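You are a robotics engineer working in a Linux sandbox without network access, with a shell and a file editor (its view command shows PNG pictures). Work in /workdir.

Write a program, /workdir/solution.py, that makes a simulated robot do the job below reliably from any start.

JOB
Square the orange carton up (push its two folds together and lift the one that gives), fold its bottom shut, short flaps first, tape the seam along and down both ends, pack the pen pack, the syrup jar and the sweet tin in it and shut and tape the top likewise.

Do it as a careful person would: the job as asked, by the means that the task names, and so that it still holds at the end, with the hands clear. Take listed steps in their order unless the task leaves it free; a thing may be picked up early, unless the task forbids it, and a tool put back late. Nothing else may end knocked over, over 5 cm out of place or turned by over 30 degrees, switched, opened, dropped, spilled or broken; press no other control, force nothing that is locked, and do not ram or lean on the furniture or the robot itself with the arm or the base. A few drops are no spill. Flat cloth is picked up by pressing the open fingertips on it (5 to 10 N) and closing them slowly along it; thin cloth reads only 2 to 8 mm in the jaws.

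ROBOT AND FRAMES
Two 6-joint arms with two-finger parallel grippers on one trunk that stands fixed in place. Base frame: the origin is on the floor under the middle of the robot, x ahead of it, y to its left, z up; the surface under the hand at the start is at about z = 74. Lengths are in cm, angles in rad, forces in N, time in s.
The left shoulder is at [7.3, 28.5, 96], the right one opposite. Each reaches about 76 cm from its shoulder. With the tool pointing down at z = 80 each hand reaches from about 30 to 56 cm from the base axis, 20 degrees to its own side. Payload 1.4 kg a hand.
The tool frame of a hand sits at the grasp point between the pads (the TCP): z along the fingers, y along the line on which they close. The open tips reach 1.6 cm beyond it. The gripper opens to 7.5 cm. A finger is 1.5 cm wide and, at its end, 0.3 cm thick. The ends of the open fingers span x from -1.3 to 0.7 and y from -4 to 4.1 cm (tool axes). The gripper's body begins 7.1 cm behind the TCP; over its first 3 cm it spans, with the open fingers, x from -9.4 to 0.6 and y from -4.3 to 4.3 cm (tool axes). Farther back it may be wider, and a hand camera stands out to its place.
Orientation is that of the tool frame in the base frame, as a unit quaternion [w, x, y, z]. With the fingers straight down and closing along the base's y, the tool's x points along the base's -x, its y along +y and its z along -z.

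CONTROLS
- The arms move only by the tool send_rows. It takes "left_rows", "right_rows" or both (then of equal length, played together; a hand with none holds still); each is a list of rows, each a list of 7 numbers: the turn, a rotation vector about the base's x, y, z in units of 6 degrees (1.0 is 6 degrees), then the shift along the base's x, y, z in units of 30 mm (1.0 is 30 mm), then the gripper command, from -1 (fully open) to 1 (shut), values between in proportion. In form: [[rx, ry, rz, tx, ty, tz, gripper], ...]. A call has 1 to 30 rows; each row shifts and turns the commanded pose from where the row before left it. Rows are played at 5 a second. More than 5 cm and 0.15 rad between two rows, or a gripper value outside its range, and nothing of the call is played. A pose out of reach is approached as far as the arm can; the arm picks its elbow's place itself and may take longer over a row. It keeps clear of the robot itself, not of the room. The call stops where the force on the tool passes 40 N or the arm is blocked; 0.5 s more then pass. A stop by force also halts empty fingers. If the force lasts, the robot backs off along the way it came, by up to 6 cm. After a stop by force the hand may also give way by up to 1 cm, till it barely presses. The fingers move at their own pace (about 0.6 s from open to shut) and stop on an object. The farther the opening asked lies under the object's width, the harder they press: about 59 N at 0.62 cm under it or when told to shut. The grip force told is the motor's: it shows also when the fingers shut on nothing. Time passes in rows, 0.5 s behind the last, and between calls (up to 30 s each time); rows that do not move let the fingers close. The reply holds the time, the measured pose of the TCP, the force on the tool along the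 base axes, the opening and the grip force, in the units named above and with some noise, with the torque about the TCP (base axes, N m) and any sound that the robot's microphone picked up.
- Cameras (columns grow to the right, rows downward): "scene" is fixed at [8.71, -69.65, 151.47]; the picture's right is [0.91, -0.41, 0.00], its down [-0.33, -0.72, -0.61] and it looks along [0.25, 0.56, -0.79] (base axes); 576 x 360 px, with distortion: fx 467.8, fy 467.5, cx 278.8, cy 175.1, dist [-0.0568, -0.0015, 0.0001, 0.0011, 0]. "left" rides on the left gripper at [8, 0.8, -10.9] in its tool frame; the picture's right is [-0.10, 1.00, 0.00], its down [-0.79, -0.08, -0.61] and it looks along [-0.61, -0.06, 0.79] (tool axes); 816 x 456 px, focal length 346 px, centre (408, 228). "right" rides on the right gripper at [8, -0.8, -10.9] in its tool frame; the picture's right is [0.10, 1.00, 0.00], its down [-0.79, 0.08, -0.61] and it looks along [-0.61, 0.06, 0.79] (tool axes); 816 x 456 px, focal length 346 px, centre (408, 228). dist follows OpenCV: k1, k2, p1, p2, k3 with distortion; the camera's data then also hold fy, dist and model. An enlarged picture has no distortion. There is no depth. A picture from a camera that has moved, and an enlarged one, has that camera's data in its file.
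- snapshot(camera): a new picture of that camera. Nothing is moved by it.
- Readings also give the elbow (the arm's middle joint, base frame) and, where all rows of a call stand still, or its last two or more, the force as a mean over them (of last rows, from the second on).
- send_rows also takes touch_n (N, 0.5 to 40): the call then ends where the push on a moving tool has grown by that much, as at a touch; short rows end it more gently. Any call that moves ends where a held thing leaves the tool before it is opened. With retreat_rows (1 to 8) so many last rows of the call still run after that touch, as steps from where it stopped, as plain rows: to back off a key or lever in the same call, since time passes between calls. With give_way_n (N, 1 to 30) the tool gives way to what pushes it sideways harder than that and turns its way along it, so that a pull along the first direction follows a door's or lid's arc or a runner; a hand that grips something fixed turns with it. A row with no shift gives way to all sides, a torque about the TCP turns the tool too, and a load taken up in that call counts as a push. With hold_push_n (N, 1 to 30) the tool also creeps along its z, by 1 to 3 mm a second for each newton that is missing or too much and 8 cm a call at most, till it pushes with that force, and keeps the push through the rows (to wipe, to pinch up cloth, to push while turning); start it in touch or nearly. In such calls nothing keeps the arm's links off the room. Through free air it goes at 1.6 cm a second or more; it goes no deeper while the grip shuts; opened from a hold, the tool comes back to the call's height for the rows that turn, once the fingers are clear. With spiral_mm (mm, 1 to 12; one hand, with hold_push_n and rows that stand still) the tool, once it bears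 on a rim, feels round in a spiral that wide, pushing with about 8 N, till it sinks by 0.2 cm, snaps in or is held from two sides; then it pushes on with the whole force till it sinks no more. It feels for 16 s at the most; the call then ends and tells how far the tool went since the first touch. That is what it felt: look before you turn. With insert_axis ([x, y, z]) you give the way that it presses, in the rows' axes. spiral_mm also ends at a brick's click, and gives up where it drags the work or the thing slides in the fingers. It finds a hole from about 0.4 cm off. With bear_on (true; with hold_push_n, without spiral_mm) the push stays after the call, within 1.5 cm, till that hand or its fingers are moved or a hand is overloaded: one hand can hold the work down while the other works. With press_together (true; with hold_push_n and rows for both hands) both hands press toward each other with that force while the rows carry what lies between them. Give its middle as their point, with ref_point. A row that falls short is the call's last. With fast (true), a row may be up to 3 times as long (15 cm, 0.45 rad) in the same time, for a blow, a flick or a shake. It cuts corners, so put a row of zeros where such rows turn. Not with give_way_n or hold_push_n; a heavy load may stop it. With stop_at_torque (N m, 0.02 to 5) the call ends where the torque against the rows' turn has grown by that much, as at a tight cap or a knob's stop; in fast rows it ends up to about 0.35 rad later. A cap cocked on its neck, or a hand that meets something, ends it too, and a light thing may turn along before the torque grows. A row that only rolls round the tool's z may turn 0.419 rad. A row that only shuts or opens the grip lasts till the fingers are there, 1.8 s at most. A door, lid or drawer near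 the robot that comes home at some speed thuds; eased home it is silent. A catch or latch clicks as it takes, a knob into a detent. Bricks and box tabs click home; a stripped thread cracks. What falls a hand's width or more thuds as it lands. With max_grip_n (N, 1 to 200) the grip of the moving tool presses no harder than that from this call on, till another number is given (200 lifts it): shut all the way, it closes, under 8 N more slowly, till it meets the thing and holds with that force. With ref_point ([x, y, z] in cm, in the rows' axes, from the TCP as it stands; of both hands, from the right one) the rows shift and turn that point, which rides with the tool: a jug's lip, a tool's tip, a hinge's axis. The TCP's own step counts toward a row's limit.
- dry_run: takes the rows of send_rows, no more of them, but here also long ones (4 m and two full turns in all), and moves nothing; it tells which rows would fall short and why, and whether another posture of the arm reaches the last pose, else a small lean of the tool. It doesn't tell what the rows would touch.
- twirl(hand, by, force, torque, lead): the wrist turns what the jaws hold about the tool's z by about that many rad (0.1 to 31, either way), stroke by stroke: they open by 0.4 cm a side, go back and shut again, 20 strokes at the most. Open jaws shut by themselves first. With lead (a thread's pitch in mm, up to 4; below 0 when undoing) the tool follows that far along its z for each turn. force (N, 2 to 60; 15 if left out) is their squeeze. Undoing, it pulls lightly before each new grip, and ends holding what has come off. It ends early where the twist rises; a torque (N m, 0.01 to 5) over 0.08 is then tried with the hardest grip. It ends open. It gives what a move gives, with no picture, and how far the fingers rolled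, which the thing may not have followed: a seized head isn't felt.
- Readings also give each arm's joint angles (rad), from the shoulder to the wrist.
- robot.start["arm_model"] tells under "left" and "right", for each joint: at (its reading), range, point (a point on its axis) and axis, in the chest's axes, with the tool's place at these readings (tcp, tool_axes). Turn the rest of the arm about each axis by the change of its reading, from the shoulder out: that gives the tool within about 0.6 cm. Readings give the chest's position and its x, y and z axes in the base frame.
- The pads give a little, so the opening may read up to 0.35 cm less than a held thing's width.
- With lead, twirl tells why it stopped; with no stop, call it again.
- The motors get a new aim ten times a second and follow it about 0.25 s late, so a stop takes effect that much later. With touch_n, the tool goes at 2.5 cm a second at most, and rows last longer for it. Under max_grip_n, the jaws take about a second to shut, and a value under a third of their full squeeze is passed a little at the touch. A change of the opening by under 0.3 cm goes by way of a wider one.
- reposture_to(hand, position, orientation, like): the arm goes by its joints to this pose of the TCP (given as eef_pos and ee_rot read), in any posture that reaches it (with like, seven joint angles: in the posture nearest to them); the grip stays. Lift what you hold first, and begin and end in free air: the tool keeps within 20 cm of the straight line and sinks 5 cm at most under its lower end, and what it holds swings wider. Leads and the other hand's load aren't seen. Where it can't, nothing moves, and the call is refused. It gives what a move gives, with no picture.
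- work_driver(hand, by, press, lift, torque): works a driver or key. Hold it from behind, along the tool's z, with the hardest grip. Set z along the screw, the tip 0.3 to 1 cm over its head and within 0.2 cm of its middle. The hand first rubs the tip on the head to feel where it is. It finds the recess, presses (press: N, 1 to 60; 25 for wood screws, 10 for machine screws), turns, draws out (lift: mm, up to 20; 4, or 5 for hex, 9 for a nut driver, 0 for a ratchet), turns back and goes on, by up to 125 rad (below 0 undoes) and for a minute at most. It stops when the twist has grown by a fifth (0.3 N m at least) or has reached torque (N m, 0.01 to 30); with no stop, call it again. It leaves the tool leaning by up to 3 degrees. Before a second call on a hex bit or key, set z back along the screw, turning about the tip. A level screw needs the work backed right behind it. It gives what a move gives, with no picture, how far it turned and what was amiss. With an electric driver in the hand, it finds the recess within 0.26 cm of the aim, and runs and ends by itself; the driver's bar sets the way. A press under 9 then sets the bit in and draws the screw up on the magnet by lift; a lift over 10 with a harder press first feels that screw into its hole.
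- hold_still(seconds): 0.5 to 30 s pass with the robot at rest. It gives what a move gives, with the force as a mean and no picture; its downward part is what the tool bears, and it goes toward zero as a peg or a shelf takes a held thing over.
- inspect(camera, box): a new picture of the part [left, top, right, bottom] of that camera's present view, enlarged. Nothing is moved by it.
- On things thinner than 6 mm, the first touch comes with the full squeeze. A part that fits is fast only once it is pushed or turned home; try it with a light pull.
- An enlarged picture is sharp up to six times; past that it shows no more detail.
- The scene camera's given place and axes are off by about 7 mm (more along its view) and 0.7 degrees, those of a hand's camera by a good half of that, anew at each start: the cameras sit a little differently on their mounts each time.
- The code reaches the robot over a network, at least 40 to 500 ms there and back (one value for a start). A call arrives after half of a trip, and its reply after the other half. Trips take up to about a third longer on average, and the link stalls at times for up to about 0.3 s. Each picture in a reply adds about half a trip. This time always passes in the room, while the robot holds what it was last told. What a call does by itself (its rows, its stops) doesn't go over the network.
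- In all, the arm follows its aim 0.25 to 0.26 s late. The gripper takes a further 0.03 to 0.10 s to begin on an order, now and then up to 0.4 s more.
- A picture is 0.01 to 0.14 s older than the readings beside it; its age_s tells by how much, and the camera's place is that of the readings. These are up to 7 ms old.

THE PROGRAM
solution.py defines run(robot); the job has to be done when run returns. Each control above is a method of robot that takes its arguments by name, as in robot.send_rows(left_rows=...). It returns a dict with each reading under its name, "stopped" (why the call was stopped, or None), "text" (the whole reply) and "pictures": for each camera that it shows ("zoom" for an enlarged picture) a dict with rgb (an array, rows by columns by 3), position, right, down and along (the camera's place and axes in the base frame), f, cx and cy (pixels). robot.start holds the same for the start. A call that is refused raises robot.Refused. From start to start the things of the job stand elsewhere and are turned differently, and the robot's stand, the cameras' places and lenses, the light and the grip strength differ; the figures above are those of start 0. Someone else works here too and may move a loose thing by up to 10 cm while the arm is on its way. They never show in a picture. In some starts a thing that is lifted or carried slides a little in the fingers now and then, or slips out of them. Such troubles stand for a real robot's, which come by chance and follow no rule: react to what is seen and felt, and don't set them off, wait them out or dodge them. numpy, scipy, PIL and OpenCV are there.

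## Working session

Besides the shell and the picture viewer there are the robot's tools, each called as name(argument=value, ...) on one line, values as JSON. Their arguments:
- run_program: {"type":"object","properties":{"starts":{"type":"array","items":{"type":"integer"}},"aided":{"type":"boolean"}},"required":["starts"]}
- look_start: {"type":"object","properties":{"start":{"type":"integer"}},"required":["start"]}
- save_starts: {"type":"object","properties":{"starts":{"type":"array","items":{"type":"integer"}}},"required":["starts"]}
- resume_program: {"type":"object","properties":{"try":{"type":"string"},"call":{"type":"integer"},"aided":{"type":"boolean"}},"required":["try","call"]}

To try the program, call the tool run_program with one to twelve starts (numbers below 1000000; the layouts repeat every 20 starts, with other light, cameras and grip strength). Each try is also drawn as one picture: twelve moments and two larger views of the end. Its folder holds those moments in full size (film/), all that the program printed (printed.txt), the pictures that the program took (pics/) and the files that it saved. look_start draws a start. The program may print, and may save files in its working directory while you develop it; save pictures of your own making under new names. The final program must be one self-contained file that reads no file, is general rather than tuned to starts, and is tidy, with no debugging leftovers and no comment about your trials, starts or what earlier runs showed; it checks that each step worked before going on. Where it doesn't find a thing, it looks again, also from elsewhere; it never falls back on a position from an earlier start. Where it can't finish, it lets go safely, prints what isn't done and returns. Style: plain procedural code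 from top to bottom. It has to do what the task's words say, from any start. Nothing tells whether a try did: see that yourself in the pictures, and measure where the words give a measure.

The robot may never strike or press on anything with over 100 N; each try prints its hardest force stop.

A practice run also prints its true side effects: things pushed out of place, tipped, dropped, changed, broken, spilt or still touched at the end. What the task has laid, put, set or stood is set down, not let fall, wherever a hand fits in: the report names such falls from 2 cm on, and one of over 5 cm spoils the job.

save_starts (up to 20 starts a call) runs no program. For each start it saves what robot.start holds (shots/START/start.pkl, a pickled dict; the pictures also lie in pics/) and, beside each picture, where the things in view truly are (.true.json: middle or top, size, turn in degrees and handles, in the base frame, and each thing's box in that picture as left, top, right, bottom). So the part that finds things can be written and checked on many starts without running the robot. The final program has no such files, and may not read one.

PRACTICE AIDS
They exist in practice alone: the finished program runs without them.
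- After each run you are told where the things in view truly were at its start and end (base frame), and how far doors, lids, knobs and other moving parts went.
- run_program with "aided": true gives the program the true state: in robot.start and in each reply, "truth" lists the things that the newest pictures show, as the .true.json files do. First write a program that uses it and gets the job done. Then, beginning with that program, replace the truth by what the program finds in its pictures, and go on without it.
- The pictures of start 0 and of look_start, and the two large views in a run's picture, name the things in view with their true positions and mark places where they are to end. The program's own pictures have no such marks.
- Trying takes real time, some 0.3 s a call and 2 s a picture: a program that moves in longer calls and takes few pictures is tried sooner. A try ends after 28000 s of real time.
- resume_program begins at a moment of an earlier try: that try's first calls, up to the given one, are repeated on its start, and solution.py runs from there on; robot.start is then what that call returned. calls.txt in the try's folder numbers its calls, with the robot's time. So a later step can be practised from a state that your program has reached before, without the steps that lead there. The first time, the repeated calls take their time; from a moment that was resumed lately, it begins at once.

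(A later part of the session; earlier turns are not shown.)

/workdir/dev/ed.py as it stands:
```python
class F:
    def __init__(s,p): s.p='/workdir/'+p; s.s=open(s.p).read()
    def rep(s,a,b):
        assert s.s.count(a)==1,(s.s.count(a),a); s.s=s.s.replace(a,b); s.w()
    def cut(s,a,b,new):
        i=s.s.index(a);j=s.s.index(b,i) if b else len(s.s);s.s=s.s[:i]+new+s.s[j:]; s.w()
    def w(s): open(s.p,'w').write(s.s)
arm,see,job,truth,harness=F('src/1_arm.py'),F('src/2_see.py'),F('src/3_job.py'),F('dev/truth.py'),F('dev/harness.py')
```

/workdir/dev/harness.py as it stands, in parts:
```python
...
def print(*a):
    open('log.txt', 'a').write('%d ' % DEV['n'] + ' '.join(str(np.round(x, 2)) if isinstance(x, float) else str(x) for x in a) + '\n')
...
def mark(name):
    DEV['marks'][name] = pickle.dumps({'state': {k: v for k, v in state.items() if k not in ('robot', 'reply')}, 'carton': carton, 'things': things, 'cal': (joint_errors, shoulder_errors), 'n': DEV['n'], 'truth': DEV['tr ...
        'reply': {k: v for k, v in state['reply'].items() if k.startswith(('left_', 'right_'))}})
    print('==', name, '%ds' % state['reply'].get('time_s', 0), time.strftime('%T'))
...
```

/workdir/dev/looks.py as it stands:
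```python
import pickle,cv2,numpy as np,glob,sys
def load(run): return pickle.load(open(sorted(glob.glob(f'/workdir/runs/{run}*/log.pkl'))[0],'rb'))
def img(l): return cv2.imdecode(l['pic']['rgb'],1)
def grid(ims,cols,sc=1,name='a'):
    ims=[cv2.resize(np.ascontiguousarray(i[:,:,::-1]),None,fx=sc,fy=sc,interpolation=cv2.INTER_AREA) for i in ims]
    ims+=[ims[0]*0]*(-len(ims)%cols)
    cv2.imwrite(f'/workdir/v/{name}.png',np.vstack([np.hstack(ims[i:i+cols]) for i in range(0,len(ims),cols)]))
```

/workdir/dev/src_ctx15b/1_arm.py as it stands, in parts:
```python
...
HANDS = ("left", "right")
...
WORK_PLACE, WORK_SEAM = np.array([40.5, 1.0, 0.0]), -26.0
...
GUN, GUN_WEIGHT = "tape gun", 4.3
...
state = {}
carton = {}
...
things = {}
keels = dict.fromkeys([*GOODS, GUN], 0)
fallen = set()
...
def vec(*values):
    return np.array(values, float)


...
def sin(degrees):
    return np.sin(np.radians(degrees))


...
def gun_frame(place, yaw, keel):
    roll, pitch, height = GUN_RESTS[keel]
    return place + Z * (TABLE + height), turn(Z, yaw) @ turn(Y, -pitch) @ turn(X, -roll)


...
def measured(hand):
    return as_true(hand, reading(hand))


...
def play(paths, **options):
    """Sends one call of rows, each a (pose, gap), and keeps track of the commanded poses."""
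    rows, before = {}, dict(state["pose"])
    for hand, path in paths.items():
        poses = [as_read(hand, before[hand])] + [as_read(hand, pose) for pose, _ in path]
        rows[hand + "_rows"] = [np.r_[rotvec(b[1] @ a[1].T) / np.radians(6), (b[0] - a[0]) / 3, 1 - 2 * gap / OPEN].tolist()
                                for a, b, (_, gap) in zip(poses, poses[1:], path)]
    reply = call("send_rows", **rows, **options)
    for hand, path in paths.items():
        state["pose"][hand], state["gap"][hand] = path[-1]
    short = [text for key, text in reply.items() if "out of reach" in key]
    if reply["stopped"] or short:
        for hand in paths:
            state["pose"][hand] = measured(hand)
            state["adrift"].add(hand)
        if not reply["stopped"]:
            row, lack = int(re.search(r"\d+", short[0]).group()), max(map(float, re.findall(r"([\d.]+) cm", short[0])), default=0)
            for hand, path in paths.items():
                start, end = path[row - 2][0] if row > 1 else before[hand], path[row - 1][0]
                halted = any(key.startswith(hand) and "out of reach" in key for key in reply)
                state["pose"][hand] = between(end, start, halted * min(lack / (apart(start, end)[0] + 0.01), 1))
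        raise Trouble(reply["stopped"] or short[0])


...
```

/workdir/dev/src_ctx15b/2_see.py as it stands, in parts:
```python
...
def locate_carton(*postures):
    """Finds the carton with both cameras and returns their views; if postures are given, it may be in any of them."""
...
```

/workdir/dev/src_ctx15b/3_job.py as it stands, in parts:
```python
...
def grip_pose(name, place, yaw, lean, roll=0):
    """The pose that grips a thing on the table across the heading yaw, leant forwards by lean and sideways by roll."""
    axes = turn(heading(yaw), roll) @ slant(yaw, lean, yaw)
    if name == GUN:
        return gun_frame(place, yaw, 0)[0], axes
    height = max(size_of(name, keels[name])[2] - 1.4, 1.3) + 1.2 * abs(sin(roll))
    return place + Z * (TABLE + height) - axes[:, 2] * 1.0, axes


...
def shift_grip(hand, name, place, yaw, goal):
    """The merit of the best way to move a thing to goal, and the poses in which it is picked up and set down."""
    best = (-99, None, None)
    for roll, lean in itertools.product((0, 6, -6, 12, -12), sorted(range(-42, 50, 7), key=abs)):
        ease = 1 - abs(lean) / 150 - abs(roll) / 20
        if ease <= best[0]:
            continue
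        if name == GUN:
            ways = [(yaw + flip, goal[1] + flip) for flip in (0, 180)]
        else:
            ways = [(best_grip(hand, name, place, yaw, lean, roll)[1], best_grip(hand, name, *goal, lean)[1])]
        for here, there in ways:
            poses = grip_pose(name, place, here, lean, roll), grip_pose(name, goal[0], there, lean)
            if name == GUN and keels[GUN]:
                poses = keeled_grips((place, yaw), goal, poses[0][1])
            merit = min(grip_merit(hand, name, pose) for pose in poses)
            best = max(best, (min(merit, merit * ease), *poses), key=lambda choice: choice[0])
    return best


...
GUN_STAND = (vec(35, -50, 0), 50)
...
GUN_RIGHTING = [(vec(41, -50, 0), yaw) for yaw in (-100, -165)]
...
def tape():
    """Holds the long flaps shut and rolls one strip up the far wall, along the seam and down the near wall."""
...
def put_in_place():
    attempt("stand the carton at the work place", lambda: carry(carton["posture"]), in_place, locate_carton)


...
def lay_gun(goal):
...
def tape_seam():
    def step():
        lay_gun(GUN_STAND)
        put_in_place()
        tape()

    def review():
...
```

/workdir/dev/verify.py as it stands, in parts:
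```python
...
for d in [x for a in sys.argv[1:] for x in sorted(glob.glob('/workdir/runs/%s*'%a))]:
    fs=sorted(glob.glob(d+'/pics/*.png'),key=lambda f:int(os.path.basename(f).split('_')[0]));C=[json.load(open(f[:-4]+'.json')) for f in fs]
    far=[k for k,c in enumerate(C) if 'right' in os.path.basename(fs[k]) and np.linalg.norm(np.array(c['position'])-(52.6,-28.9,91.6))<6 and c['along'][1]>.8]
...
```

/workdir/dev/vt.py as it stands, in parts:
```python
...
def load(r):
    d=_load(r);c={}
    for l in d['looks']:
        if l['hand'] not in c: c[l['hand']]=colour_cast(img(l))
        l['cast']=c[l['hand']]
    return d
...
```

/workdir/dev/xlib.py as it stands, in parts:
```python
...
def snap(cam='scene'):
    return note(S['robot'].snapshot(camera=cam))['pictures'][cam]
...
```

View /workdir/runs/096_start106/film.png

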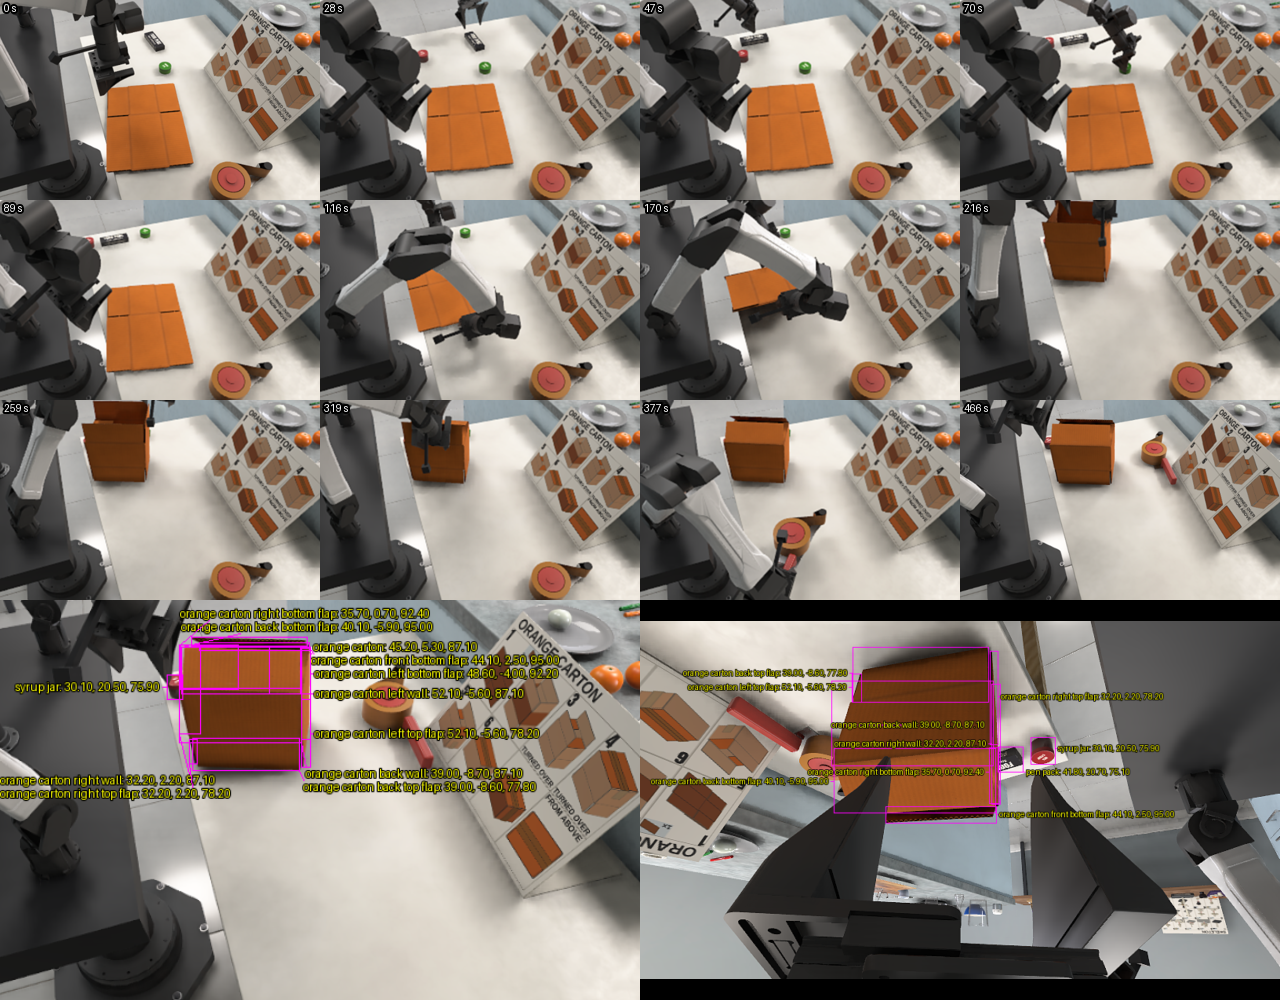

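```bash
cd /workdir; python3 dev/verify.py 096_start120 096_start101 096_start104 096_start111 096_start112 096_start116; cp v/a.png v/b.png; python3 dev/verify.py 096_start117 096_start129 096_start105 096_start115 096_start118; grep -v -E "send_rows$|snapshot$" runs/096_start105/calls.txt | tr '\n' ';'
```

```text
61 144.2 s hold_still;460 864.4 s reposture_to;516 968.2 s reposture_to;572 1074.6 s reposture_to;618 1152.4 s reposture_to;619 1153.3 s reposture_to;
```

View /workdir/v/b.png

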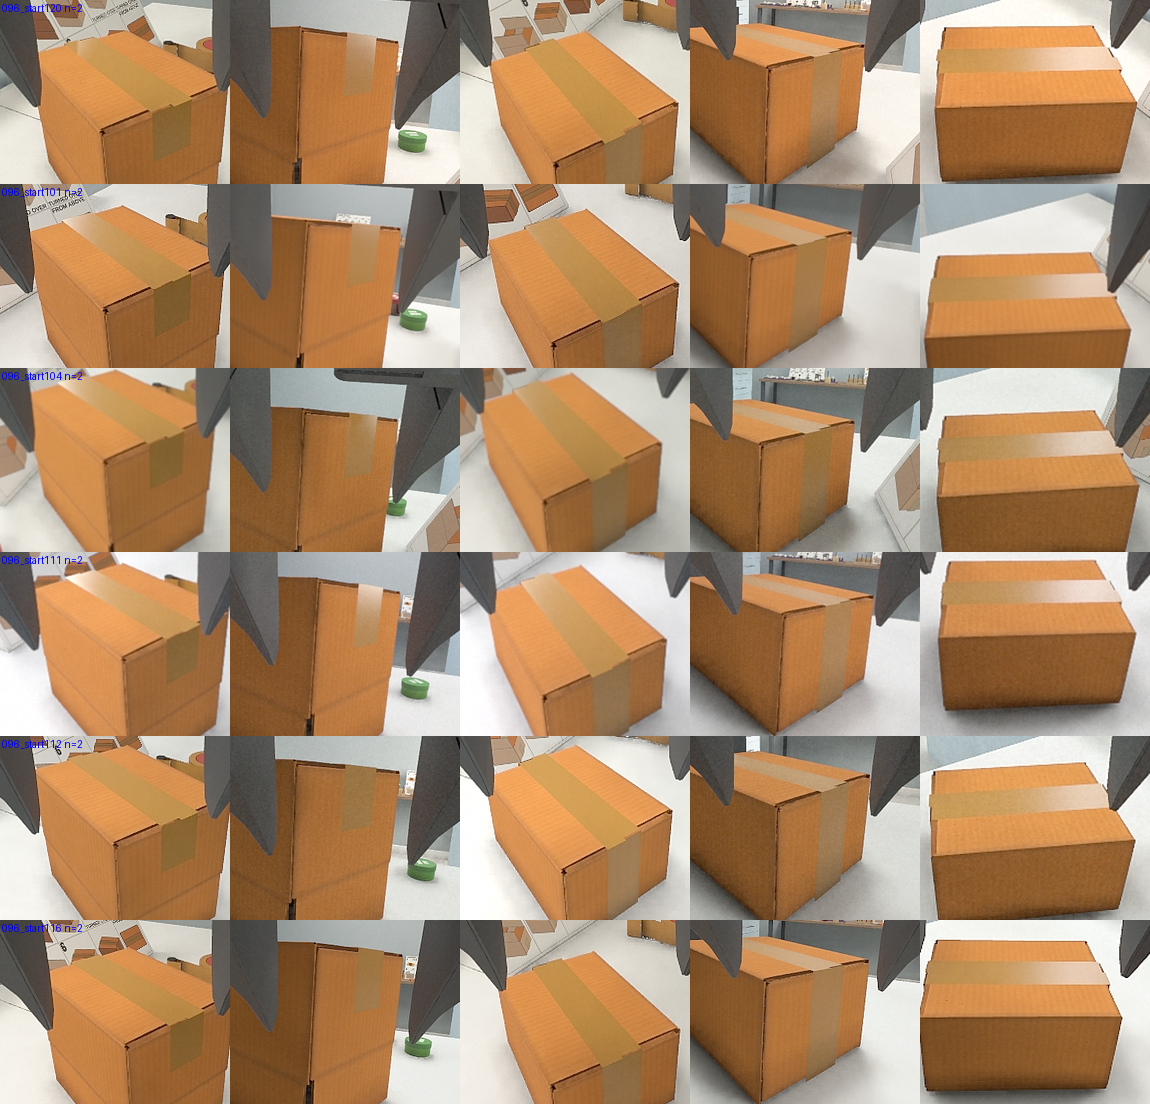

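View /workdir/v/a.png

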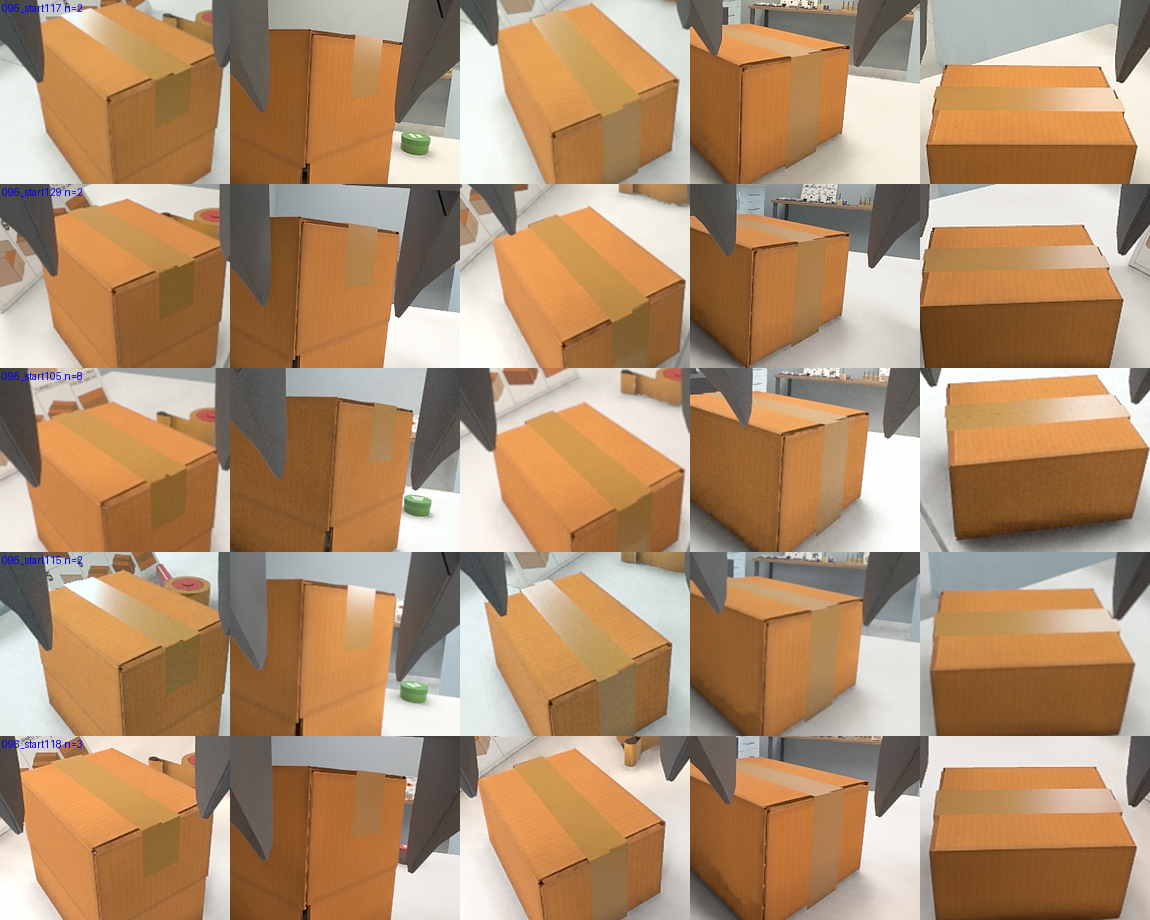

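```bash
cd /workdir; cat > dev/snap.py <<'E'
# snap.py cols scale run first_call last_call : the program's pictures between two calls (unaided runs)
from looks import *
import sys,glob,os
d='/workdir/runs/'+sys.argv[3]
ns=[int(l.split()[0]) for l in open(d+'/calls.txt') if 'snapshot' in l]
fs=sorted([f for f in glob.glob(d+'/pics/*.png') if not os.path.basename(f).startswith('000')],key=lambda f:int(os.path.basename(f).split('_')[0]))
assert len(ns)==len(fs);ims=[]
R=[tuple(map(int,a.split('-'))) for a in sys.argv[4:]]
for n,f in zip(ns,fs):
    if any(a<=n<=b for a,b in R):
        im=cv2.imread(f)[...,::-1].copy();cv2.putText(im,str(n)+f[-9:-4],(5,440),0,1.2,(255,0,255),2);ims.append(im)
grid(ims,int(sys.argv[1]),float(sys.argv[2]))
E
./py dev/snap.py 4 .42 096_start105 430-520; awk '$1>=425 && $1<=640 {printf "%s%s ", ($4=="send_rows"?"":$1), ($4=="send_rows"?".":substr($4,1,2))}' runs/096_start105/calls.txt
```

```text
. . . . . . . . . . . 436sn 437sn . 439sn . 441sn . . . . 446sn . . . . . . . . . . . . . 460re 461sn 462sn . 464sn . 466sn . 468sn . . . . . . . . 477sn . 479sn . . . . 484sn . . . . . . . . . 494sn 495sn . 497sn . 499sn . 501sn . . . . 506sn . . . . . . . . . 516re 517sn 518sn . 520sn . 522sn . 524sn . . . . . . . . 533sn . 535sn . . . . 540sn . . . . . . . . . 550sn 551sn . 553sn . 555sn . 557sn . . . . 562sn . . . . . . . . . 572re 573sn 574sn . 576sn . 578sn . 580sn . . . . 585sn . . . . . . . . . 595sn 596sn . 598sn . 600sn . 602sn . . . . . . . . 611sn . . . . . . 618re 619re 620sn 621sn . . . . . 627sn 628sn . 630sn . . . . 635sn . . . . 640sn 
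```

View /workdir/v/a.png

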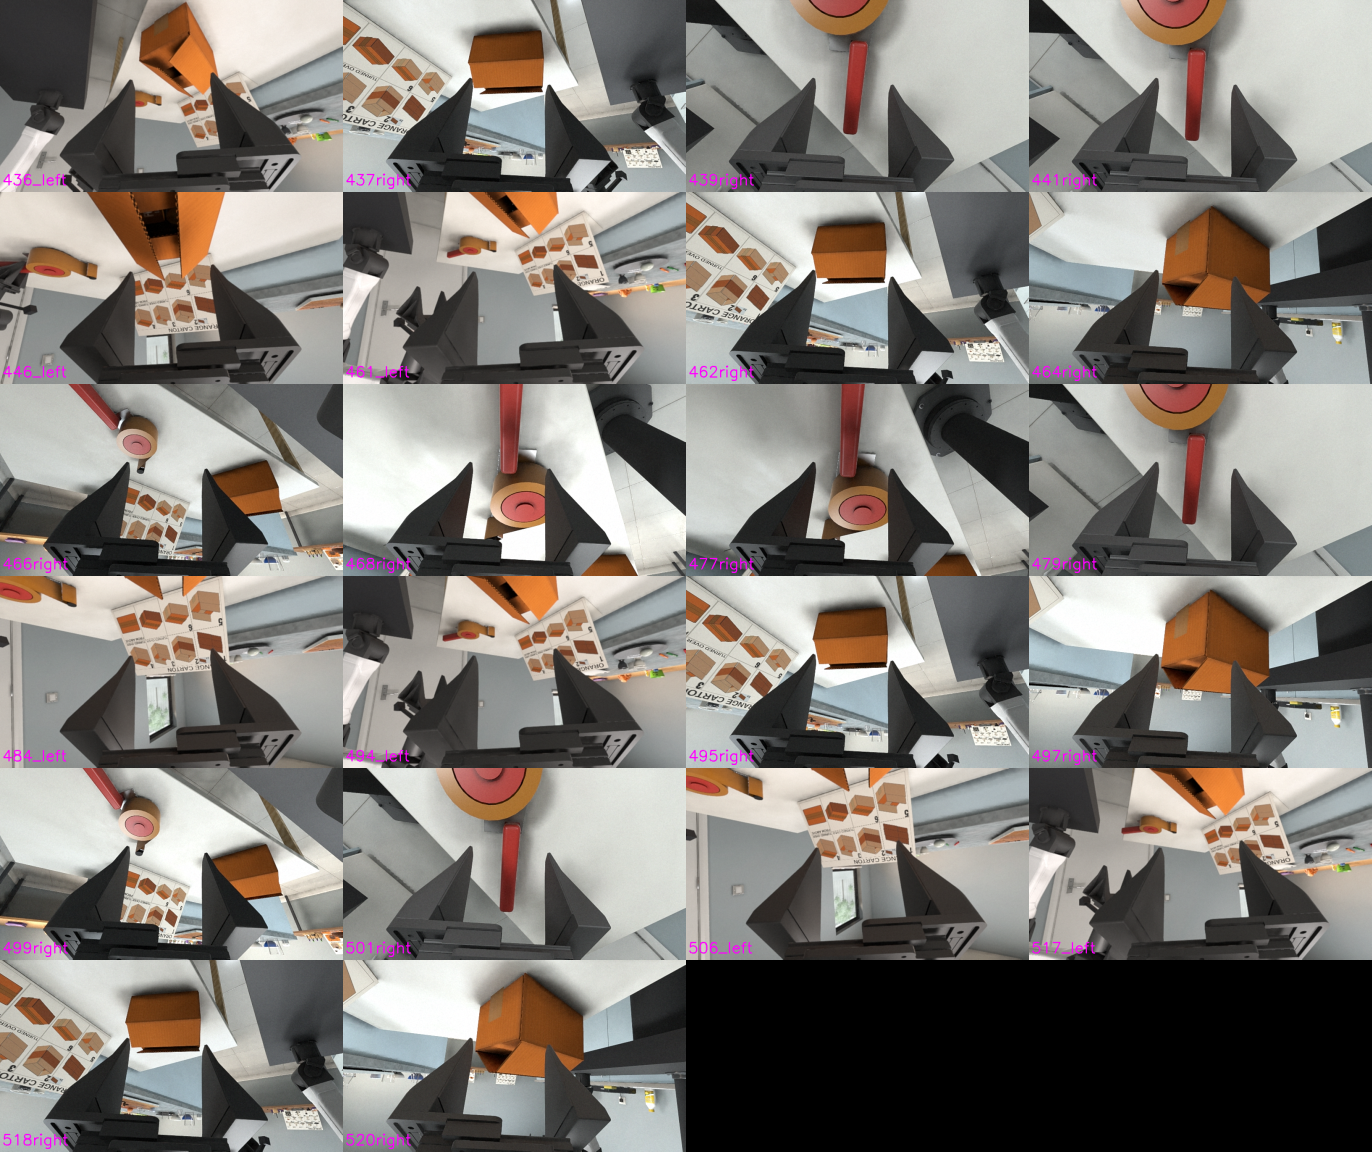

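```bash
cd /workdir; awk '$1>=444 && $1<=460 {printf "%s:%s ", $1,$2}' runs/096_start105/calls.txt; echo; awk '$1>=635 && $1<=642 {printf "%s:%s ", $1,$2}' runs/096_start105/calls.txt; echo; grep -l "blocked" runs/0[5-9]*/log.txt | tr '\n' ' '; grep -h "blocked" runs/0[7-9]*/log.txt | grep '!' | cut -c1-150 | head; ls runs/096_start105/film | tr '\n' ' '; cat > /tmp/a.py <<'E'
import json,glob
for s in range(20):
    for f in glob.glob(f'/workdir/shots/{s}/pics/*.true.json'):
        t=json.load(open(f));t=t if isinstance(t,list) else t.get('things',t)
        L=[x for x in t if 'leaflet' in str(x.get('name'))] if isinstance(t,list) else []
        if L: print(s,{k:v for k,v in L[0].items() if k not in('box','name')});break
E
python3 /tmp/a.py | cut -c1-150; ./py dev/snap.py 2 .6 096_start105 640-640 215-235
```

```text
444:816.9 445:818.8 446:818.9 447:822.2 448:828.9 449:834.1 450:835.9 451:837.0 452:840.2 453:843.4 454:850.2 455:852.0 456:854.7 457:856.1 458:857.7 459:863.5 460:864.4 
635:1181.4 636:1184.8 637:1191.4 638:1196.4 639:1197.9 640:1198.0 641:1199.4 642:1201.0 
runs/074_start25/log.txt runs/076_start44/log.txt runs/079_start25/log.txt runs/079_start44/log.txt runs/079_start47/log.txt runs/079_start51/log.txt runs/081_start25/log.txt runs/081_start40/log.txt runs/088_start46/log.txt 260   ! ['fold_flap', 'move', 'move', 'play'] {'stopped': 'stopped in row 1 (left hand): the arm was blocked; the commanded pose is now the measured o
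397   ! ['pack', 'move', 'move', 'play'] {'stopped': 'stopped in row 7 (left hand): the arm was blocked (forearm on something outside); the commanded 
77   ! ['fold_flap', 'move', 'move', 'play'] {'stopped': 'stopped in row 2 (right hand): the arm was blocked; the commanded pose is now the measured o
108   ! ['fold_flap', 'move', 'move', 'play'] {'stopped': 'stopped in row 1 (right hand): the arm was blocked; the commanded pose is now the measured 
185   ! ['fold_flap', 'move', 'move', 'play'] {'stopped': 'stopped in row 1 (right hand): the arm was blocked; the commanded pose is now the measured 
219   ! ['fold_flap', 'move', 'move', 'play'] {'stopped': 'stopped in row 1 (right hand): the arm was blocked; the commanded pose is now the measured 
375   ! ['fold_flap', 'move', 'move', 'play'] {'stopped': 'stopped in row 2 (right hand): the arm was blocked; the commanded pose is now the measured 
102   ! ['fold_flap', 'move', 'move', 'play'] {'stopped': 'stopped in row 3 (right hand): the arm was blocked; the commanded pose is now the measured 
225   ! ['fold_flap', 'move', 'move', 'play'] {'stopped': 'stopped in row 2 (right hand): the arm was blocked; the commanded pose is now the measured 
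117   ! ['fold_flap', 'move', 'move', 'play'] {'stopped': 'stopped in row 1 (right hand): the arm was blocked; the commanded pose is now the measured 
00_0s.png 01_37s.png 02_78s.png 03_153s.png 04_225s.png 05_312s.png 06_431s.png 07_600s.png 08_786s.png 09_972s.png 10_1135s.png 11_1313s.png 2 {'centre': [67.7, -10.5, 87.3], 'size': [42.0, 19.3, 26.5], 'yaw': -81.0, 'tilt': 0, 'foot_top_z': [74.0, 100.5]}
3 {'centre': [67.8, -12.1, 87.3], 'size': [42.0, 19.3, 26.5], 'yaw': -94.0, 'tilt': 0, 'foot_top_z': [74.0, 100.5]}
7 {'centre': [63.9, -21.9, 87.3], 'size': [42.0, 19.3, 26.5], 'yaw': -97.0, 'tilt': 0, 'foot_top_z': [74.0, 100.5]}
8 {'centre': [69.0, -25.8, 87.3], 'size': [42.0, 19.3, 26.5], 'yaw': -81.0, 'tilt': 0, 'foot_top_z': [74.0, 100.5]}
12 {'centre': [70.6, -27.7, 87.3], 'size': [42.0, 19.3, 26.5], 'yaw': -91.0, 'tilt': 0, 'foot_top_z': [74.0, 100.5]}
14 {'centre': [66.8, -19.1, 87.3], 'size': [42.0, 19.3, 26.5], 'yaw': -88.0, 'tilt': 0, 'foot_top_z': [74.0, 100.5]}
15 {'centre': [70.1, -37.3, 87.3], 'size': [42.0, 19.3, 26.5], 'yaw': -98.0, 'tilt': 0, 'foot_top_z': [74.0, 100.5]}
19 {'centre': [71.0, -39.1, 87.3], 'size': [42.0, 19.3, 26.5], 'yaw': -83.0, 'tilt': 0, 'foot_top_z': [74.0, 100.5]}
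```

View /workdir/v/a.png

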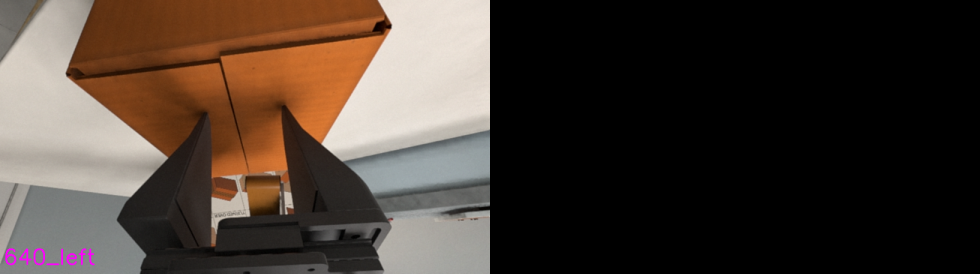

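```bash
cd /workdir; cat > /tmp/e.py <<'E'
from ed import *
arm.rep('''        for hand in paths:
            state["pose"][hand] = measured(hand)
            state["adrift"].add(hand)
''','''        # A stop may also change the commanded pose of a hand that only holds still.
        state["adrift"].update(HANDS)
        state["pose"].update({hand: measured(hand) for hand in paths})
''')
job.rep('''    best = (-99, None, None)
    for roll, lean in itertools.product((0, 6, -6, 12, -12), sorted(range(-42, 50, 7), key=abs)):
        ease = 1 - abs(lean) / 150 - abs(roll) / 20
''','''    best, rolls = (-99, None, None), range(-42, 43, 6) if name == GUN else range(-12, 13, 6)
    for roll, lean in itertools.product(sorted(rolls, key=abs), sorted(range(-42, 50, 7), key=abs)):
        ease = (1 - abs(lean) / 150) * 0.93 ** abs(roll)
''')
job.rep('''        return gun_frame(place, yaw, 0)[0], axes
''','''        return gun_frame(place, yaw, 0)[0] + Z * 1.2 * abs(sin(roll)), axes
''')
E
./py /tmp/e.py; cat > /tmp/a.py <<'E'
from vt import *
carton.update(posture='inverted',centre=WORK_PLACE,seam=WORK_SEAM);things.clear()
for keel in (0,90,180):
  keels[GUN]=keel;print('keel',keel)
  for p in ((66,-20),(62,-12),(58,-8),(60,2),(55,-18),(42,-14),(24,4),(24,14)):
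    o=[];t=time.time()
    for y in range(0,360,45):
        m,a,b=max((shift_grip('right',GUN,vec(*p,0),y,g) for g in (GUN_RIGHTING if keel else [GUN_STAND])),key=lambda c:c[0]);o.append('%4.1f/%2d'%(m,np.degrees(np.arcsin(abs(a[1][2,1])))))
    print(p,*o,'%.1fs'%((time.time()-t)/8))
E
./py /tmp/a.py; sed -n 1,45p dev/harness.py | cut -c1-220
```

```text
keel 0
(66, -20)  0.8/ 0  0.7/ 0  0.2/24  0.3/12  0.8/ 0  0.5/ 5  0.2/24  0.6/ 0 0.1s
(62, -12)  0.1/24  0.8/ 0  0.4/12  0.1/12  0.1/24  0.8/ 0  0.4/12  0.1/12 0.1s
(58, -8) -0.1/42  0.3/ 0  0.8/ 0  0.0/42 -0.1/42  0.3/ 0  0.8/ 0  0.0/42 0.1s
(60, 2) -1.7/42 -0.2/18  0.1/ 6 -0.6/42 -1.7/42 -0.2/18  0.1/ 6 -0.6/42 0.2s
(55, -18)  0.9/ 0  0.9/ 0  1.0/ 0  0.2/18  0.9/ 0  0.9/ 0  1.0/ 0  0.2/18 0.0s
(42, -14)  0.0/42  0.3/ 0  0.3/ 0  0.0/42  0.0/42  0.2/ 6  0.3/ 0  0.0/42 0.1s
(24, 4) -2.1/18 -1.0/ 6 -0.2/ 0 -0.9/18 -2.1/18 -1.0/ 6 -0.2/ 0 -0.9/17 0.2s
(24, 14) -0.6/ 0 -0.4/12  0.3/ 0 -0.7/ 6 -0.6/ 0 -0.4/12  0.3/ 0 -0.7/ 6 0.2s
keel 90
(66, -20)  0.3/12  0.3/11  0.2/24  0.4/ 5  0.5/ 5  0.4/ 6 -0.7/24  0.1/ 0 0.3s
(62, -12)  0.0/12  0.5/ 5  0.4/12  0.1/24  0.2/ 0  0.5/ 6  0.2/12  0.1/12 0.3s
(58, -8) -1.0/18  0.2/ 0  0.6/ 6  0.0/42  0.0/42  0.5/ 0  0.4/ 0 -0.9/24 0.4s
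(60, 2) -2.7/18 -1.4/ 5  0.1/12 -0.4/36 -1.6/42 -0.1/42 -0.2/12 -1.7/24 0.4s
(55, -18)  1.0/ 0  1.0/ 0  1.0/ 0  0.3/18  0.9/ 0  0.9/ 0  1.0/ 0  0.1/12 0.1s
(42, -14) -0.2/12  0.2/18  0.3/ 6  0.0/29 -0.2/42  0.0/42  0.0/42 -0.4/18 0.4s
(24, 4) -2.4/12 -1.1/ 0 -0.4/ 6 -0.7/42 -2.3/12 -1.1/ 6 -0.0/ 0 -1.4/ 0 0.4s
(24, 14) -0.7/ 0 -0.4/12  0.3/ 0 -0.9/ 6 -0.4/ 0 -0.3/ 6  0.4/ 6 -0.7/12 0.4s
keel 180
(66, -20)  0.0/35  0.1/24  0.2/24  0.3/12  0.4/ 5  0.3/ 6 -1.0/24 -3.1/ 6 0.3s
(62, -12) -1.1/29  0.0/24  0.3/17  0.2/12  0.2/11  0.4/ 6  0.3/12 -3.1/ 6 0.3s
(58, -8) -2.7/29 -1.0/17  0.1/12  0.0/35  0.0/41  0.5/ 0  0.6/ 0 -2.4/ 6 0.3s
(60, 2) -4.7/24 -2.1/41 -0.3/17 -0.3/35 -1.2/41 -0.1/42 -0.1/12 -6.5/17 0.4s
(55, -18)  0.8/ 0  0.8/ 0  0.8/ 0  0.2/17  0.6/ 5  0.6/ 6  1.0/ 0 -0.2/ 5 0.2s
(42, -14) -0.7/12 -0.2/29  0.1/29  0.0/29 -0.2/41  0.0/42 -0.0/35 -0.4/12 0.4s
(24, 4) -2.4/11 -0.9/ 5 -0.4/ 6 -1.0/ 0 -2.6/29 -1.4/ 6 -0.4/ 6 -1.4/ 5 0.5s
(24, 14) -0.7/ 0 -4.1/ 5  0.3/ 0 -1.3/12 -0.5/ 0 -0.1/ 6  0.3/ 5 -0.7/12 0.4s

# ================================================================ development harness
import time, base64, pickle, builtins, traceback
np.set_printoptions(precision=1, suppress=True, linewidth=200)
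DEV = {'n': 0, 'truth': {}, 'seen': set(), 'log': [], 'looks': [], 'marks': {}}
def print(*a):
    open('log.txt', 'a').write('%d ' % DEV['n'] + ' '.join(str(np.round(x, 2)) if isinstance(x, float) else str(x) for x in a) + '\n')
def _note(r):
    if r.get('truth'):
        DEV['seen'] = set()
        for t in r['truth']:
            n = t['name'].replace('orange carton ', '').replace('red ', ''); DEV['truth'][n] = t; DEV['seen'].add(n)
_call = call
def call(control, **a):
    DEV['n'] += 1
    r = _call(control, **a); _note(r)
    DEV['log'].append({'n': DEV['n'], 'control': control, 'by': [f.name for f in traceback.extract_stack()[-7:-1]], **{k: v for k, v in r.items() if k not in ('pictures', 'text')}})
    odd = {k: v for k, v in r.items() if v and not k.startswith(('left_', 'right_', 'time', 'chest', 'text', 'pictures', 'truth', 'stops so', 'left joints', 'right joints')) and not (k == 'heard' and set(v.split(', ')) <
    if odd: print('  !', DEV['log'][-1]['by'][-4:], str(odd)[:230])
    return r
def truth_carton():
    T = DEV['truth']; p = carton['posture']; a = vec(*T['orange carton']['centre']); yaw = T['orange carton']['yaw']; out = {}
    P = lambda n: vec(*T[n]['centre'])
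    if p == 'flat':
        return {'centre': (a + heading(yaw) * 7.5) * (1, 1, 0), 'seam': wrap(yaw + 90), **({'wall': T['left wall']['now'], 'tilt': T['orange carton'].get('tilt', 0), 'base': str(P('right wall'))} if DEV.get('film') else 
    c = (a + P('back wall')) / 2 if {'orange carton', 'back wall'} <= DEV['fresh'] else (P('left wall') + P('right wall')) / 2
    if p in ('tube', 'on end'):
        seam = wrap(yaw + 90, 180)
        if p == 'on end': c = c - heading(seam) * 3.5
    else:
        seam = wrap(yaw, 180); k = ' bottom flap' if p == 'inverted' else ' top flap'
        out = {w: T[n + k]['now'] for w, n in zip(('left', 'right', 'far', 'near'), ('front', 'back') + (('left', 'right') if p == 'inverted' else ('right', 'left')))}
    return {'centre': c * (1, 1, 0), 'seam': seam, 'shear': (T['back wall']['now'] - 90) * (-1 if p in ('tube', 'upright') else 1), **out}
def show(c): return f"{c.get('posture', '')[:3]} {c['centre'][:2]} " + ' '.join(f"{k[:2]}{round(float(c[k]))}" for k in ('seam', 'shear', 'wall', 'tilt', *WALLS) if k in c and round(float(c[k])))
def mark(name):
    DEV['marks'][name] = pickle.dumps({'state': {k: v for k, v in state.items() if k not in ('robot', 'reply')}, 'carton': carton, 'things': things, 'cal': (joint_errors, shoulder_errors), 'n': DEV['n'], 'truth': DEV['tr
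        'reply': {k: v for k, v in state['reply'].items() if k.startswith(('left_', 'right_'))}})
    print('==', name, '%ds' % state['reply'].get('time_s', 0), time.strftime('%T'))
def run(robot):
    try:
        if RESUME:
            D = {k: pickle.loads(base64.b64decode(v)) for k, v in RESUME.items()}; DEV['key'] = min(D, key=lambda k: sum(np.abs(vec(*D[k]['reply'][h + q]) - robot.start[h + q]).sum() for h in HANDS for q in ('_eef_pos', 
        else:
            _note(robot.start); begin(robot); state['scene'] = {k: v for k, v in robot.start['pictures']['scene'].items() if k != 'rgb'}
        experiment()
```

```bash
cd /workdir; cat > /tmp/e.py <<'E'
from ed import *
job.rep('(min(merit, merit * ease), *poses)','(min(merit, merit * ease) - (roll / 80) ** 2, *poses)')
job.rep('''        lay_gun(GUN_STAND)
        put_in_place()
        tape()''','''        lay_gun(GUN_STAND)
        locate_carton()
        put_in_place()
        tape()''')
E
./py /tmp/e.py; ./mk <<'E'
def experiment():
    carton.update(posture="inverted", centre=WORK_PLACE, seam=WORK_SEAM, near=90, far=90, left=48, right=48); fallen.add(GUN)
    for k in range(3):
        state["adrift"].update(HANDS); locate_carton()
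    tape_seam(); mark('end')
E
```

```text
(no output)
```

resume_program(try="096_start106", call=226, aided=true)

```text
start 106: the program ran to its end; ended at 423 s after 0 calls; force stops 0; side effects: none; picture: runs/097_start106/film.png
truly, at the start (base frame, cm): orange carton middle [42.8, -22.3, 74.2], turned -102.0 degrees; pen pack middle [59.3, 13.6, 75.1], turned -83.0 degrees; orange carton inside top [37.9, -21.3, 81.8], turned -102.0 degrees; syrup jar middle [34.2, 9.0, 75.9], turned 12.0 degrees; sweet tin middle [57.2, -6.3, 75.4], turned -74.0 degrees; orange carton back bottom flap middle [30.4, -35.0, 75.1], turned to 0.0 degrees (shut 90.0, open 0.0); orange carton front bottom flap middle [33.6, -20.3, 74.2], turned to 0.0 degrees (shut 90.0, open 0.0); orange carton left bottom flap middle [34.6, -17.5, 74.8], turned to 0.0 degrees (shut 90.0, open 0.0); orange carton right bottom flap middle [30.1, -38.0, 74.4], turned to -0.0 degrees (shut 90.0, open 0.0); orange carton back wall middle [39.5, -37.0, 75.1], turned to 178.0 degrees (shut 90.0, open 0.0); orange carton left wall middle [43.4, -19.4, 74.8], turned to 2.0 degrees (shut 90.0, open 0.0); orange carton right wall middle [38.9, -39.9, 74.4], turned to 2.0 degrees (shut 90.0, open 0.0); orange carton back top flap middle [48.7, -39.0, 75.1], turned to 0.0 degrees (shut 90.0, open 0.0); orange carton front top flap middle [51.9, -24.4, 74.2], turned to 0.0 degrees (shut 90.0, open 0.0); orange carton left top flap middle [52.2, -21.3, 74.8], turned to 0.0 degrees (shut 90.0, open 0.0); orange carton right top flap middle [47.7, -41.9, 74.4], turned to -0.0 degrees (shut 90.0, open 0.0)
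truly, at the end (base frame, cm): orange carton middle [45.2, 5.3, 87.1], turned 159.0 degrees; pen pack middle [41.8, 20.7, 75.1], turned -1.0 degrees; orange carton inside top [42.4, -1.8, 92.1], turned 159.0 degrees; syrup jar middle [30.1, 20.5, 75.9], turned 27.0 degrees; sweet tin middle [57.1, 20.7, 75.4], turned -50.0 degrees; orange carton back bottom flap middle [40.1, -5.9, 95.0], turned to 53.3 degrees (shut 90.0, open 0.0); orange carton back wall middle [39.0, -8.7, 87.1], turned to 92.6 degrees (shut 90.0, open 0.0); orange carton right bottom flap middle [35.7, 0.7, 92.4], turned to 89.5 degrees (shut 90.0, open 0.0); orange carton front bottom flap middle [44.1, 2.5, 95.0], turned to 53.3 degrees (shut 90.0, open 0.0); orange carton right wall middle [32.2, 2.2, 87.1], turned to 87.4 degrees (shut 90.0, open 0.0); orange carton left bottom flap middle [48.6, -4.0, 92.2], turned to 91.8 degrees (shut 90.0, open 0.0); orange carton back top flap middle [39.0, -8.6, 77.8], turned to 1.6 degrees (shut 90.0, open 0.0); orange carton right top flap middle [32.2, 2.2, 78.2], turned to 0.1 degrees (shut 90.0, open 0.0); orange carton left wall middle [52.1, -5.6, 87.1], turned to 87.4 degrees (shut 90.0, open 0.0); orange carton front top flap middle [45.2, 5.3, 77.8], turned to 0.5 degrees (shut 90.0, open 0.0); orange carton left top flap middle [52.1, -5.6, 78.2], turned to -0.2 degrees (shut 90.0, open 0.0)
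truly, parts that move: orange carton back bottom flap turns from 90 (shut) to 0 (open) degrees: 0 at the start, -3 to 90.4 on the way, 53.3 at the end; orange carton front bottom flap turns from 90 (shut) to 0 (open) degrees: 0 at the start, -7.5 to 90.3 on the way, 53.3 at the end; orange carton left bottom flap turns from 90 (shut) to 0 (open) degrees: 0 at the start, -1.8 to 172 on the way, 91.8 at the end; orange carton right bottom flap turns from 90 (shut) to 0 (open) degrees: -0 at the start, -0 to 172 on the way, 89.5 at the end; orange carton back wall turns from 90 (shut) to 0 (open) degrees: 178 at the start, 45 to 178 on the way, 92.6 at the end; orange carton left wall turns from 90 (shut) to 0 (open) degrees: 2 at the start, 2 to 135 on the way, 87.4 at the end; orange carton right wall turns from 90 (shut) to 0 (open) degrees: 2 at the start, 2 to 135 on the way, 87.4 at the end; orange carton back top flap turns from 90 (shut) to 0 (open) degrees: 0 at the start, 0 to 5.7 on the way, 1.6 at the end
```

```bash
cd /workdir; cut -c1-170 runs/097_start106/log.txt | head -40; grep -v -E "send_rows$|snapshot$" runs/096_start118/calls.txt | tr '\n' ';'
```

```text
0 EXC KeyError('scene') []
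51 118.6 s hold_still;185 330.8 s reposture_to;213 384.8 s reposture_to;252 455.8 s reposture_to;272 497.9 s reposture_to;579 1072.4 s reposture_to;
```

```bash
cd /workdir; sed -i "s/robot.start\['pictures'\]\['scene'\].items()/robot.start['pictures'].get('scene', {}).items()/" dev/harness.py solution.py; ./py dev/snap.py 5 .33 096_start118 186-285
```

```text
(no output)
```

resume_program(try="096_start106", call=226, aided=true)

```text
start 106: the program ran to its end; ended at 567 s after 80 calls; force stops 0; side effects: none; picture: runs/098_start106/film.png
truly, at the start (base frame, cm): orange carton middle [42.8, -22.3, 74.2], turned -102.0 degrees; pen pack middle [59.3, 13.6, 75.1], turned -83.0 degrees; orange carton inside top [37.9, -21.3, 81.8], turned -102.0 degrees; syrup jar middle [34.2, 9.0, 75.9], turned 12.0 degrees; sweet tin middle [57.2, -6.3, 75.4], turned -74.0 degrees; orange carton back bottom flap middle [30.4, -35.0, 75.1], turned to 0.0 degrees (shut 90.0, open 0.0); orange carton front bottom flap middle [33.6, -20.3, 74.2], turned to 0.0 degrees (shut 90.0, open 0.0); orange carton left bottom flap middle [34.6, -17.5, 74.8], turned to 0.0 degrees (shut 90.0, open 0.0); orange carton right bottom flap middle [30.1, -38.0, 74.4], turned to -0.0 degrees (shut 90.0, open 0.0); orange carton back wall middle [39.5, -37.0, 75.1], turned to 178.0 degrees (shut 90.0, open 0.0); orange carton left wall middle [43.4, -19.4, 74.8], turned to 2.0 degrees (shut 90.0, open 0.0); orange carton right wall middle [38.9, -39.9, 74.4], turned to 2.0 degrees (shut 90.0, open 0.0); orange carton back top flap middle [48.7, -39.0, 75.1], turned to 0.0 degrees (shut 90.0, open 0.0); orange carton front top flap middle [51.9, -24.4, 74.2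], turned to 0.0 degrees (shut 90.0, open 0.0); orange carton left top flap middle [52.2, -21.3, 74.8], turned to 0.0 degrees (shut 90.0, open 0.0); orange carton right top flap middle [47.7, -41.9, 74.4], turned to -0.0 degrees (shut 90.0, open 0.0)
truly, at the end (base frame, cm): orange carton middle [45.2, 5.3, 87.1], turned 159.0 degrees; pen pack middle [41.8, 20.7, 75.1], turned -1.0 degrees; syrup jar middle [30.1, 20.5, 75.9], turned 27.0 degrees; sweet tin middle [57.1, 20.7, 75.4], turned -50.0 degrees; red tape gun middle [76.0, -5.0, 76.9], turned 74.0 degrees; leaflet middle [84.8, -32.0, 87.3], turned -95.0 degrees; orange carton left top flap middle [52.1, -5.6, 78.2], turned to -0.2 degrees (shut 90.0, open 0.0); orange carton left wall middle [52.1, -5.6, 87.1], turned to 87.4 degrees (shut 90.0, open 0.0); orange carton right bottom flap middle [35.7, 0.7, 92.4], turned to 89.5 degrees (shut 90.0, open 0.0); orange carton right wall middle [32.2, 2.2, 87.1], turned to 87.4 degrees (shut 90.0, open 0.0); orange carton front bottom flap middle [44.1, 2.5, 95.0], turned to 53.3 degrees (shut 90.0, open 0.0); orange carton left bottom flap middle [48.6, -4.0, 92.2], turned to 91.8 degrees (shut 90.0, open 0.0); orange carton back bottom flap middle [40.1, -5.9, 95.0], turned to 53.3 degrees (shut 90.0, open 0.0); mandarin middle [103.5, -25.5, 92.4]; orange carton right top flap middle [32.2, 2.2, 78.2], turned to 0.1 degrees (shut 90.0, open 0.0); orange carton front top flap middle [45.2, 5.3, 77.8], turned to 0.5 degrees (shut 90.0, open 0.0)
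truly, parts that move: orange carton back bottom flap turns from 90 (shut) to 0 (open) degrees: 0 at the start, 0 to 53.3 on the way, 53.3 at the end; orange carton front bottom flap turns from 90 (shut) to 0 (open) degrees: 0 at the start, 0 to 53.3 on the way, 53.3 at the end; orange carton left bottom flap turns from 90 (shut) to 0 (open) degrees: 0 at the start, 0 to 91.8 on the way, 91.8 at the end; orange carton right bottom flap turns from 90 (shut) to 0 (open) degrees: -0 at the start, -0 to 89.5 on the way, 89.5 at the end; orange carton back wall turns from 90 (shut) to 0 (open) degrees: 178 at the start, 92.6 to 178 on the way, 92.6 at the end; orange carton left wall turns from 90 (shut) to 0 (open) degrees: 2 at the start, 2 to 87.4 on the way, 87.4 at the end; orange carton right wall turns from 90 (shut) to 0 (open) degrees: 2 at the start, 2 to 87.4 on the way, 87.4 at the end; orange carton back top flap turns from 90 (shut) to 0 (open) degrees: 0 at the start, 0 to 1.6 on the way, 1.6 at the end
```

```bash
cd /workdir; cut -c1-170 runs/098_start106/log.txt | head -40
```

```text
5 inv [41.9 -2.8] se-21 sh3 fa90 ne90 le53 ri54 in0.88 E[ 0.2 -1.1] -0 0
10 inv [42.2 -2.4] se-22 sh2 fa90 ne90 le53 ri54 in0.88 E[ 0.3 -0.7] -1 -0
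15 inv [42.2 -2.4] se-22 sh2 fa90 ne90 le53 ri54 in0.89 E[ 0.3 -0.6] -1 -0
17 gun 72,-13,83 .78 
19 gun 73,-13,81 .97 E0.5
22 grip tape gun 3.74
23 Trouble while trying to move the tape gun: the fingers missed the tape gun.
29 gun 72,-13,85 .81 E1.3
32 gun 74,-12,83 .99 E0.4
34 gun 74,-10,82 .99 E2.0
36 gun 74,-12,82 .97 E0.6
38 gun 74,-12,82 .00 E0.7
41   ! ['step', 'shift', 'take', 'set_fingers'] {'stopped': 'stopped in row 2 (right hand): the held thing left the tool; the commanded pose is now the measured one', 'st
41 grip tape gun 0.0
42 Trouble while trying to move the tape gun: the fingers missed the tape gun.
48 gun 75,-12,79 .81 E1.1
50 gun 77,-10,79 .97 E1.2
52 gun 77,-10,78 .98 E1.8
55 grip tape gun 0.0
56 Trouble while trying to move the tape gun: the fingers missed the tape gun.
63 gun 75,-12,78 .82 E1.0
64   ! ['travel', 'move', 'move', 'play'] {'right hand out of reach, approached as far as the arm can': "row 15 (row 15: the arm can't take that pose from this posture; s
64 Trouble while trying to move the tape gun: row 15 (row 15: the arm can't take that pose from this posture; short by 2.2 cm and 0.017 rad).
71 gun 75,-12,77 .82 E1.2
74 gun 77,-11,78 .98 E0.6
76 gun 76,-10,78 .99 E0.7
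79 grip tape gun 3.93
80 Trouble while trying to move the tape gun: the fingers missed the tape gun.
80 EXC Defeat('several tries to move the tape gun failed') ['experiment:1845', 'tape_seam:1689', 'attempt:1597', 'step:1679', 'lay_gun:1667', 'attempt:1603']
```

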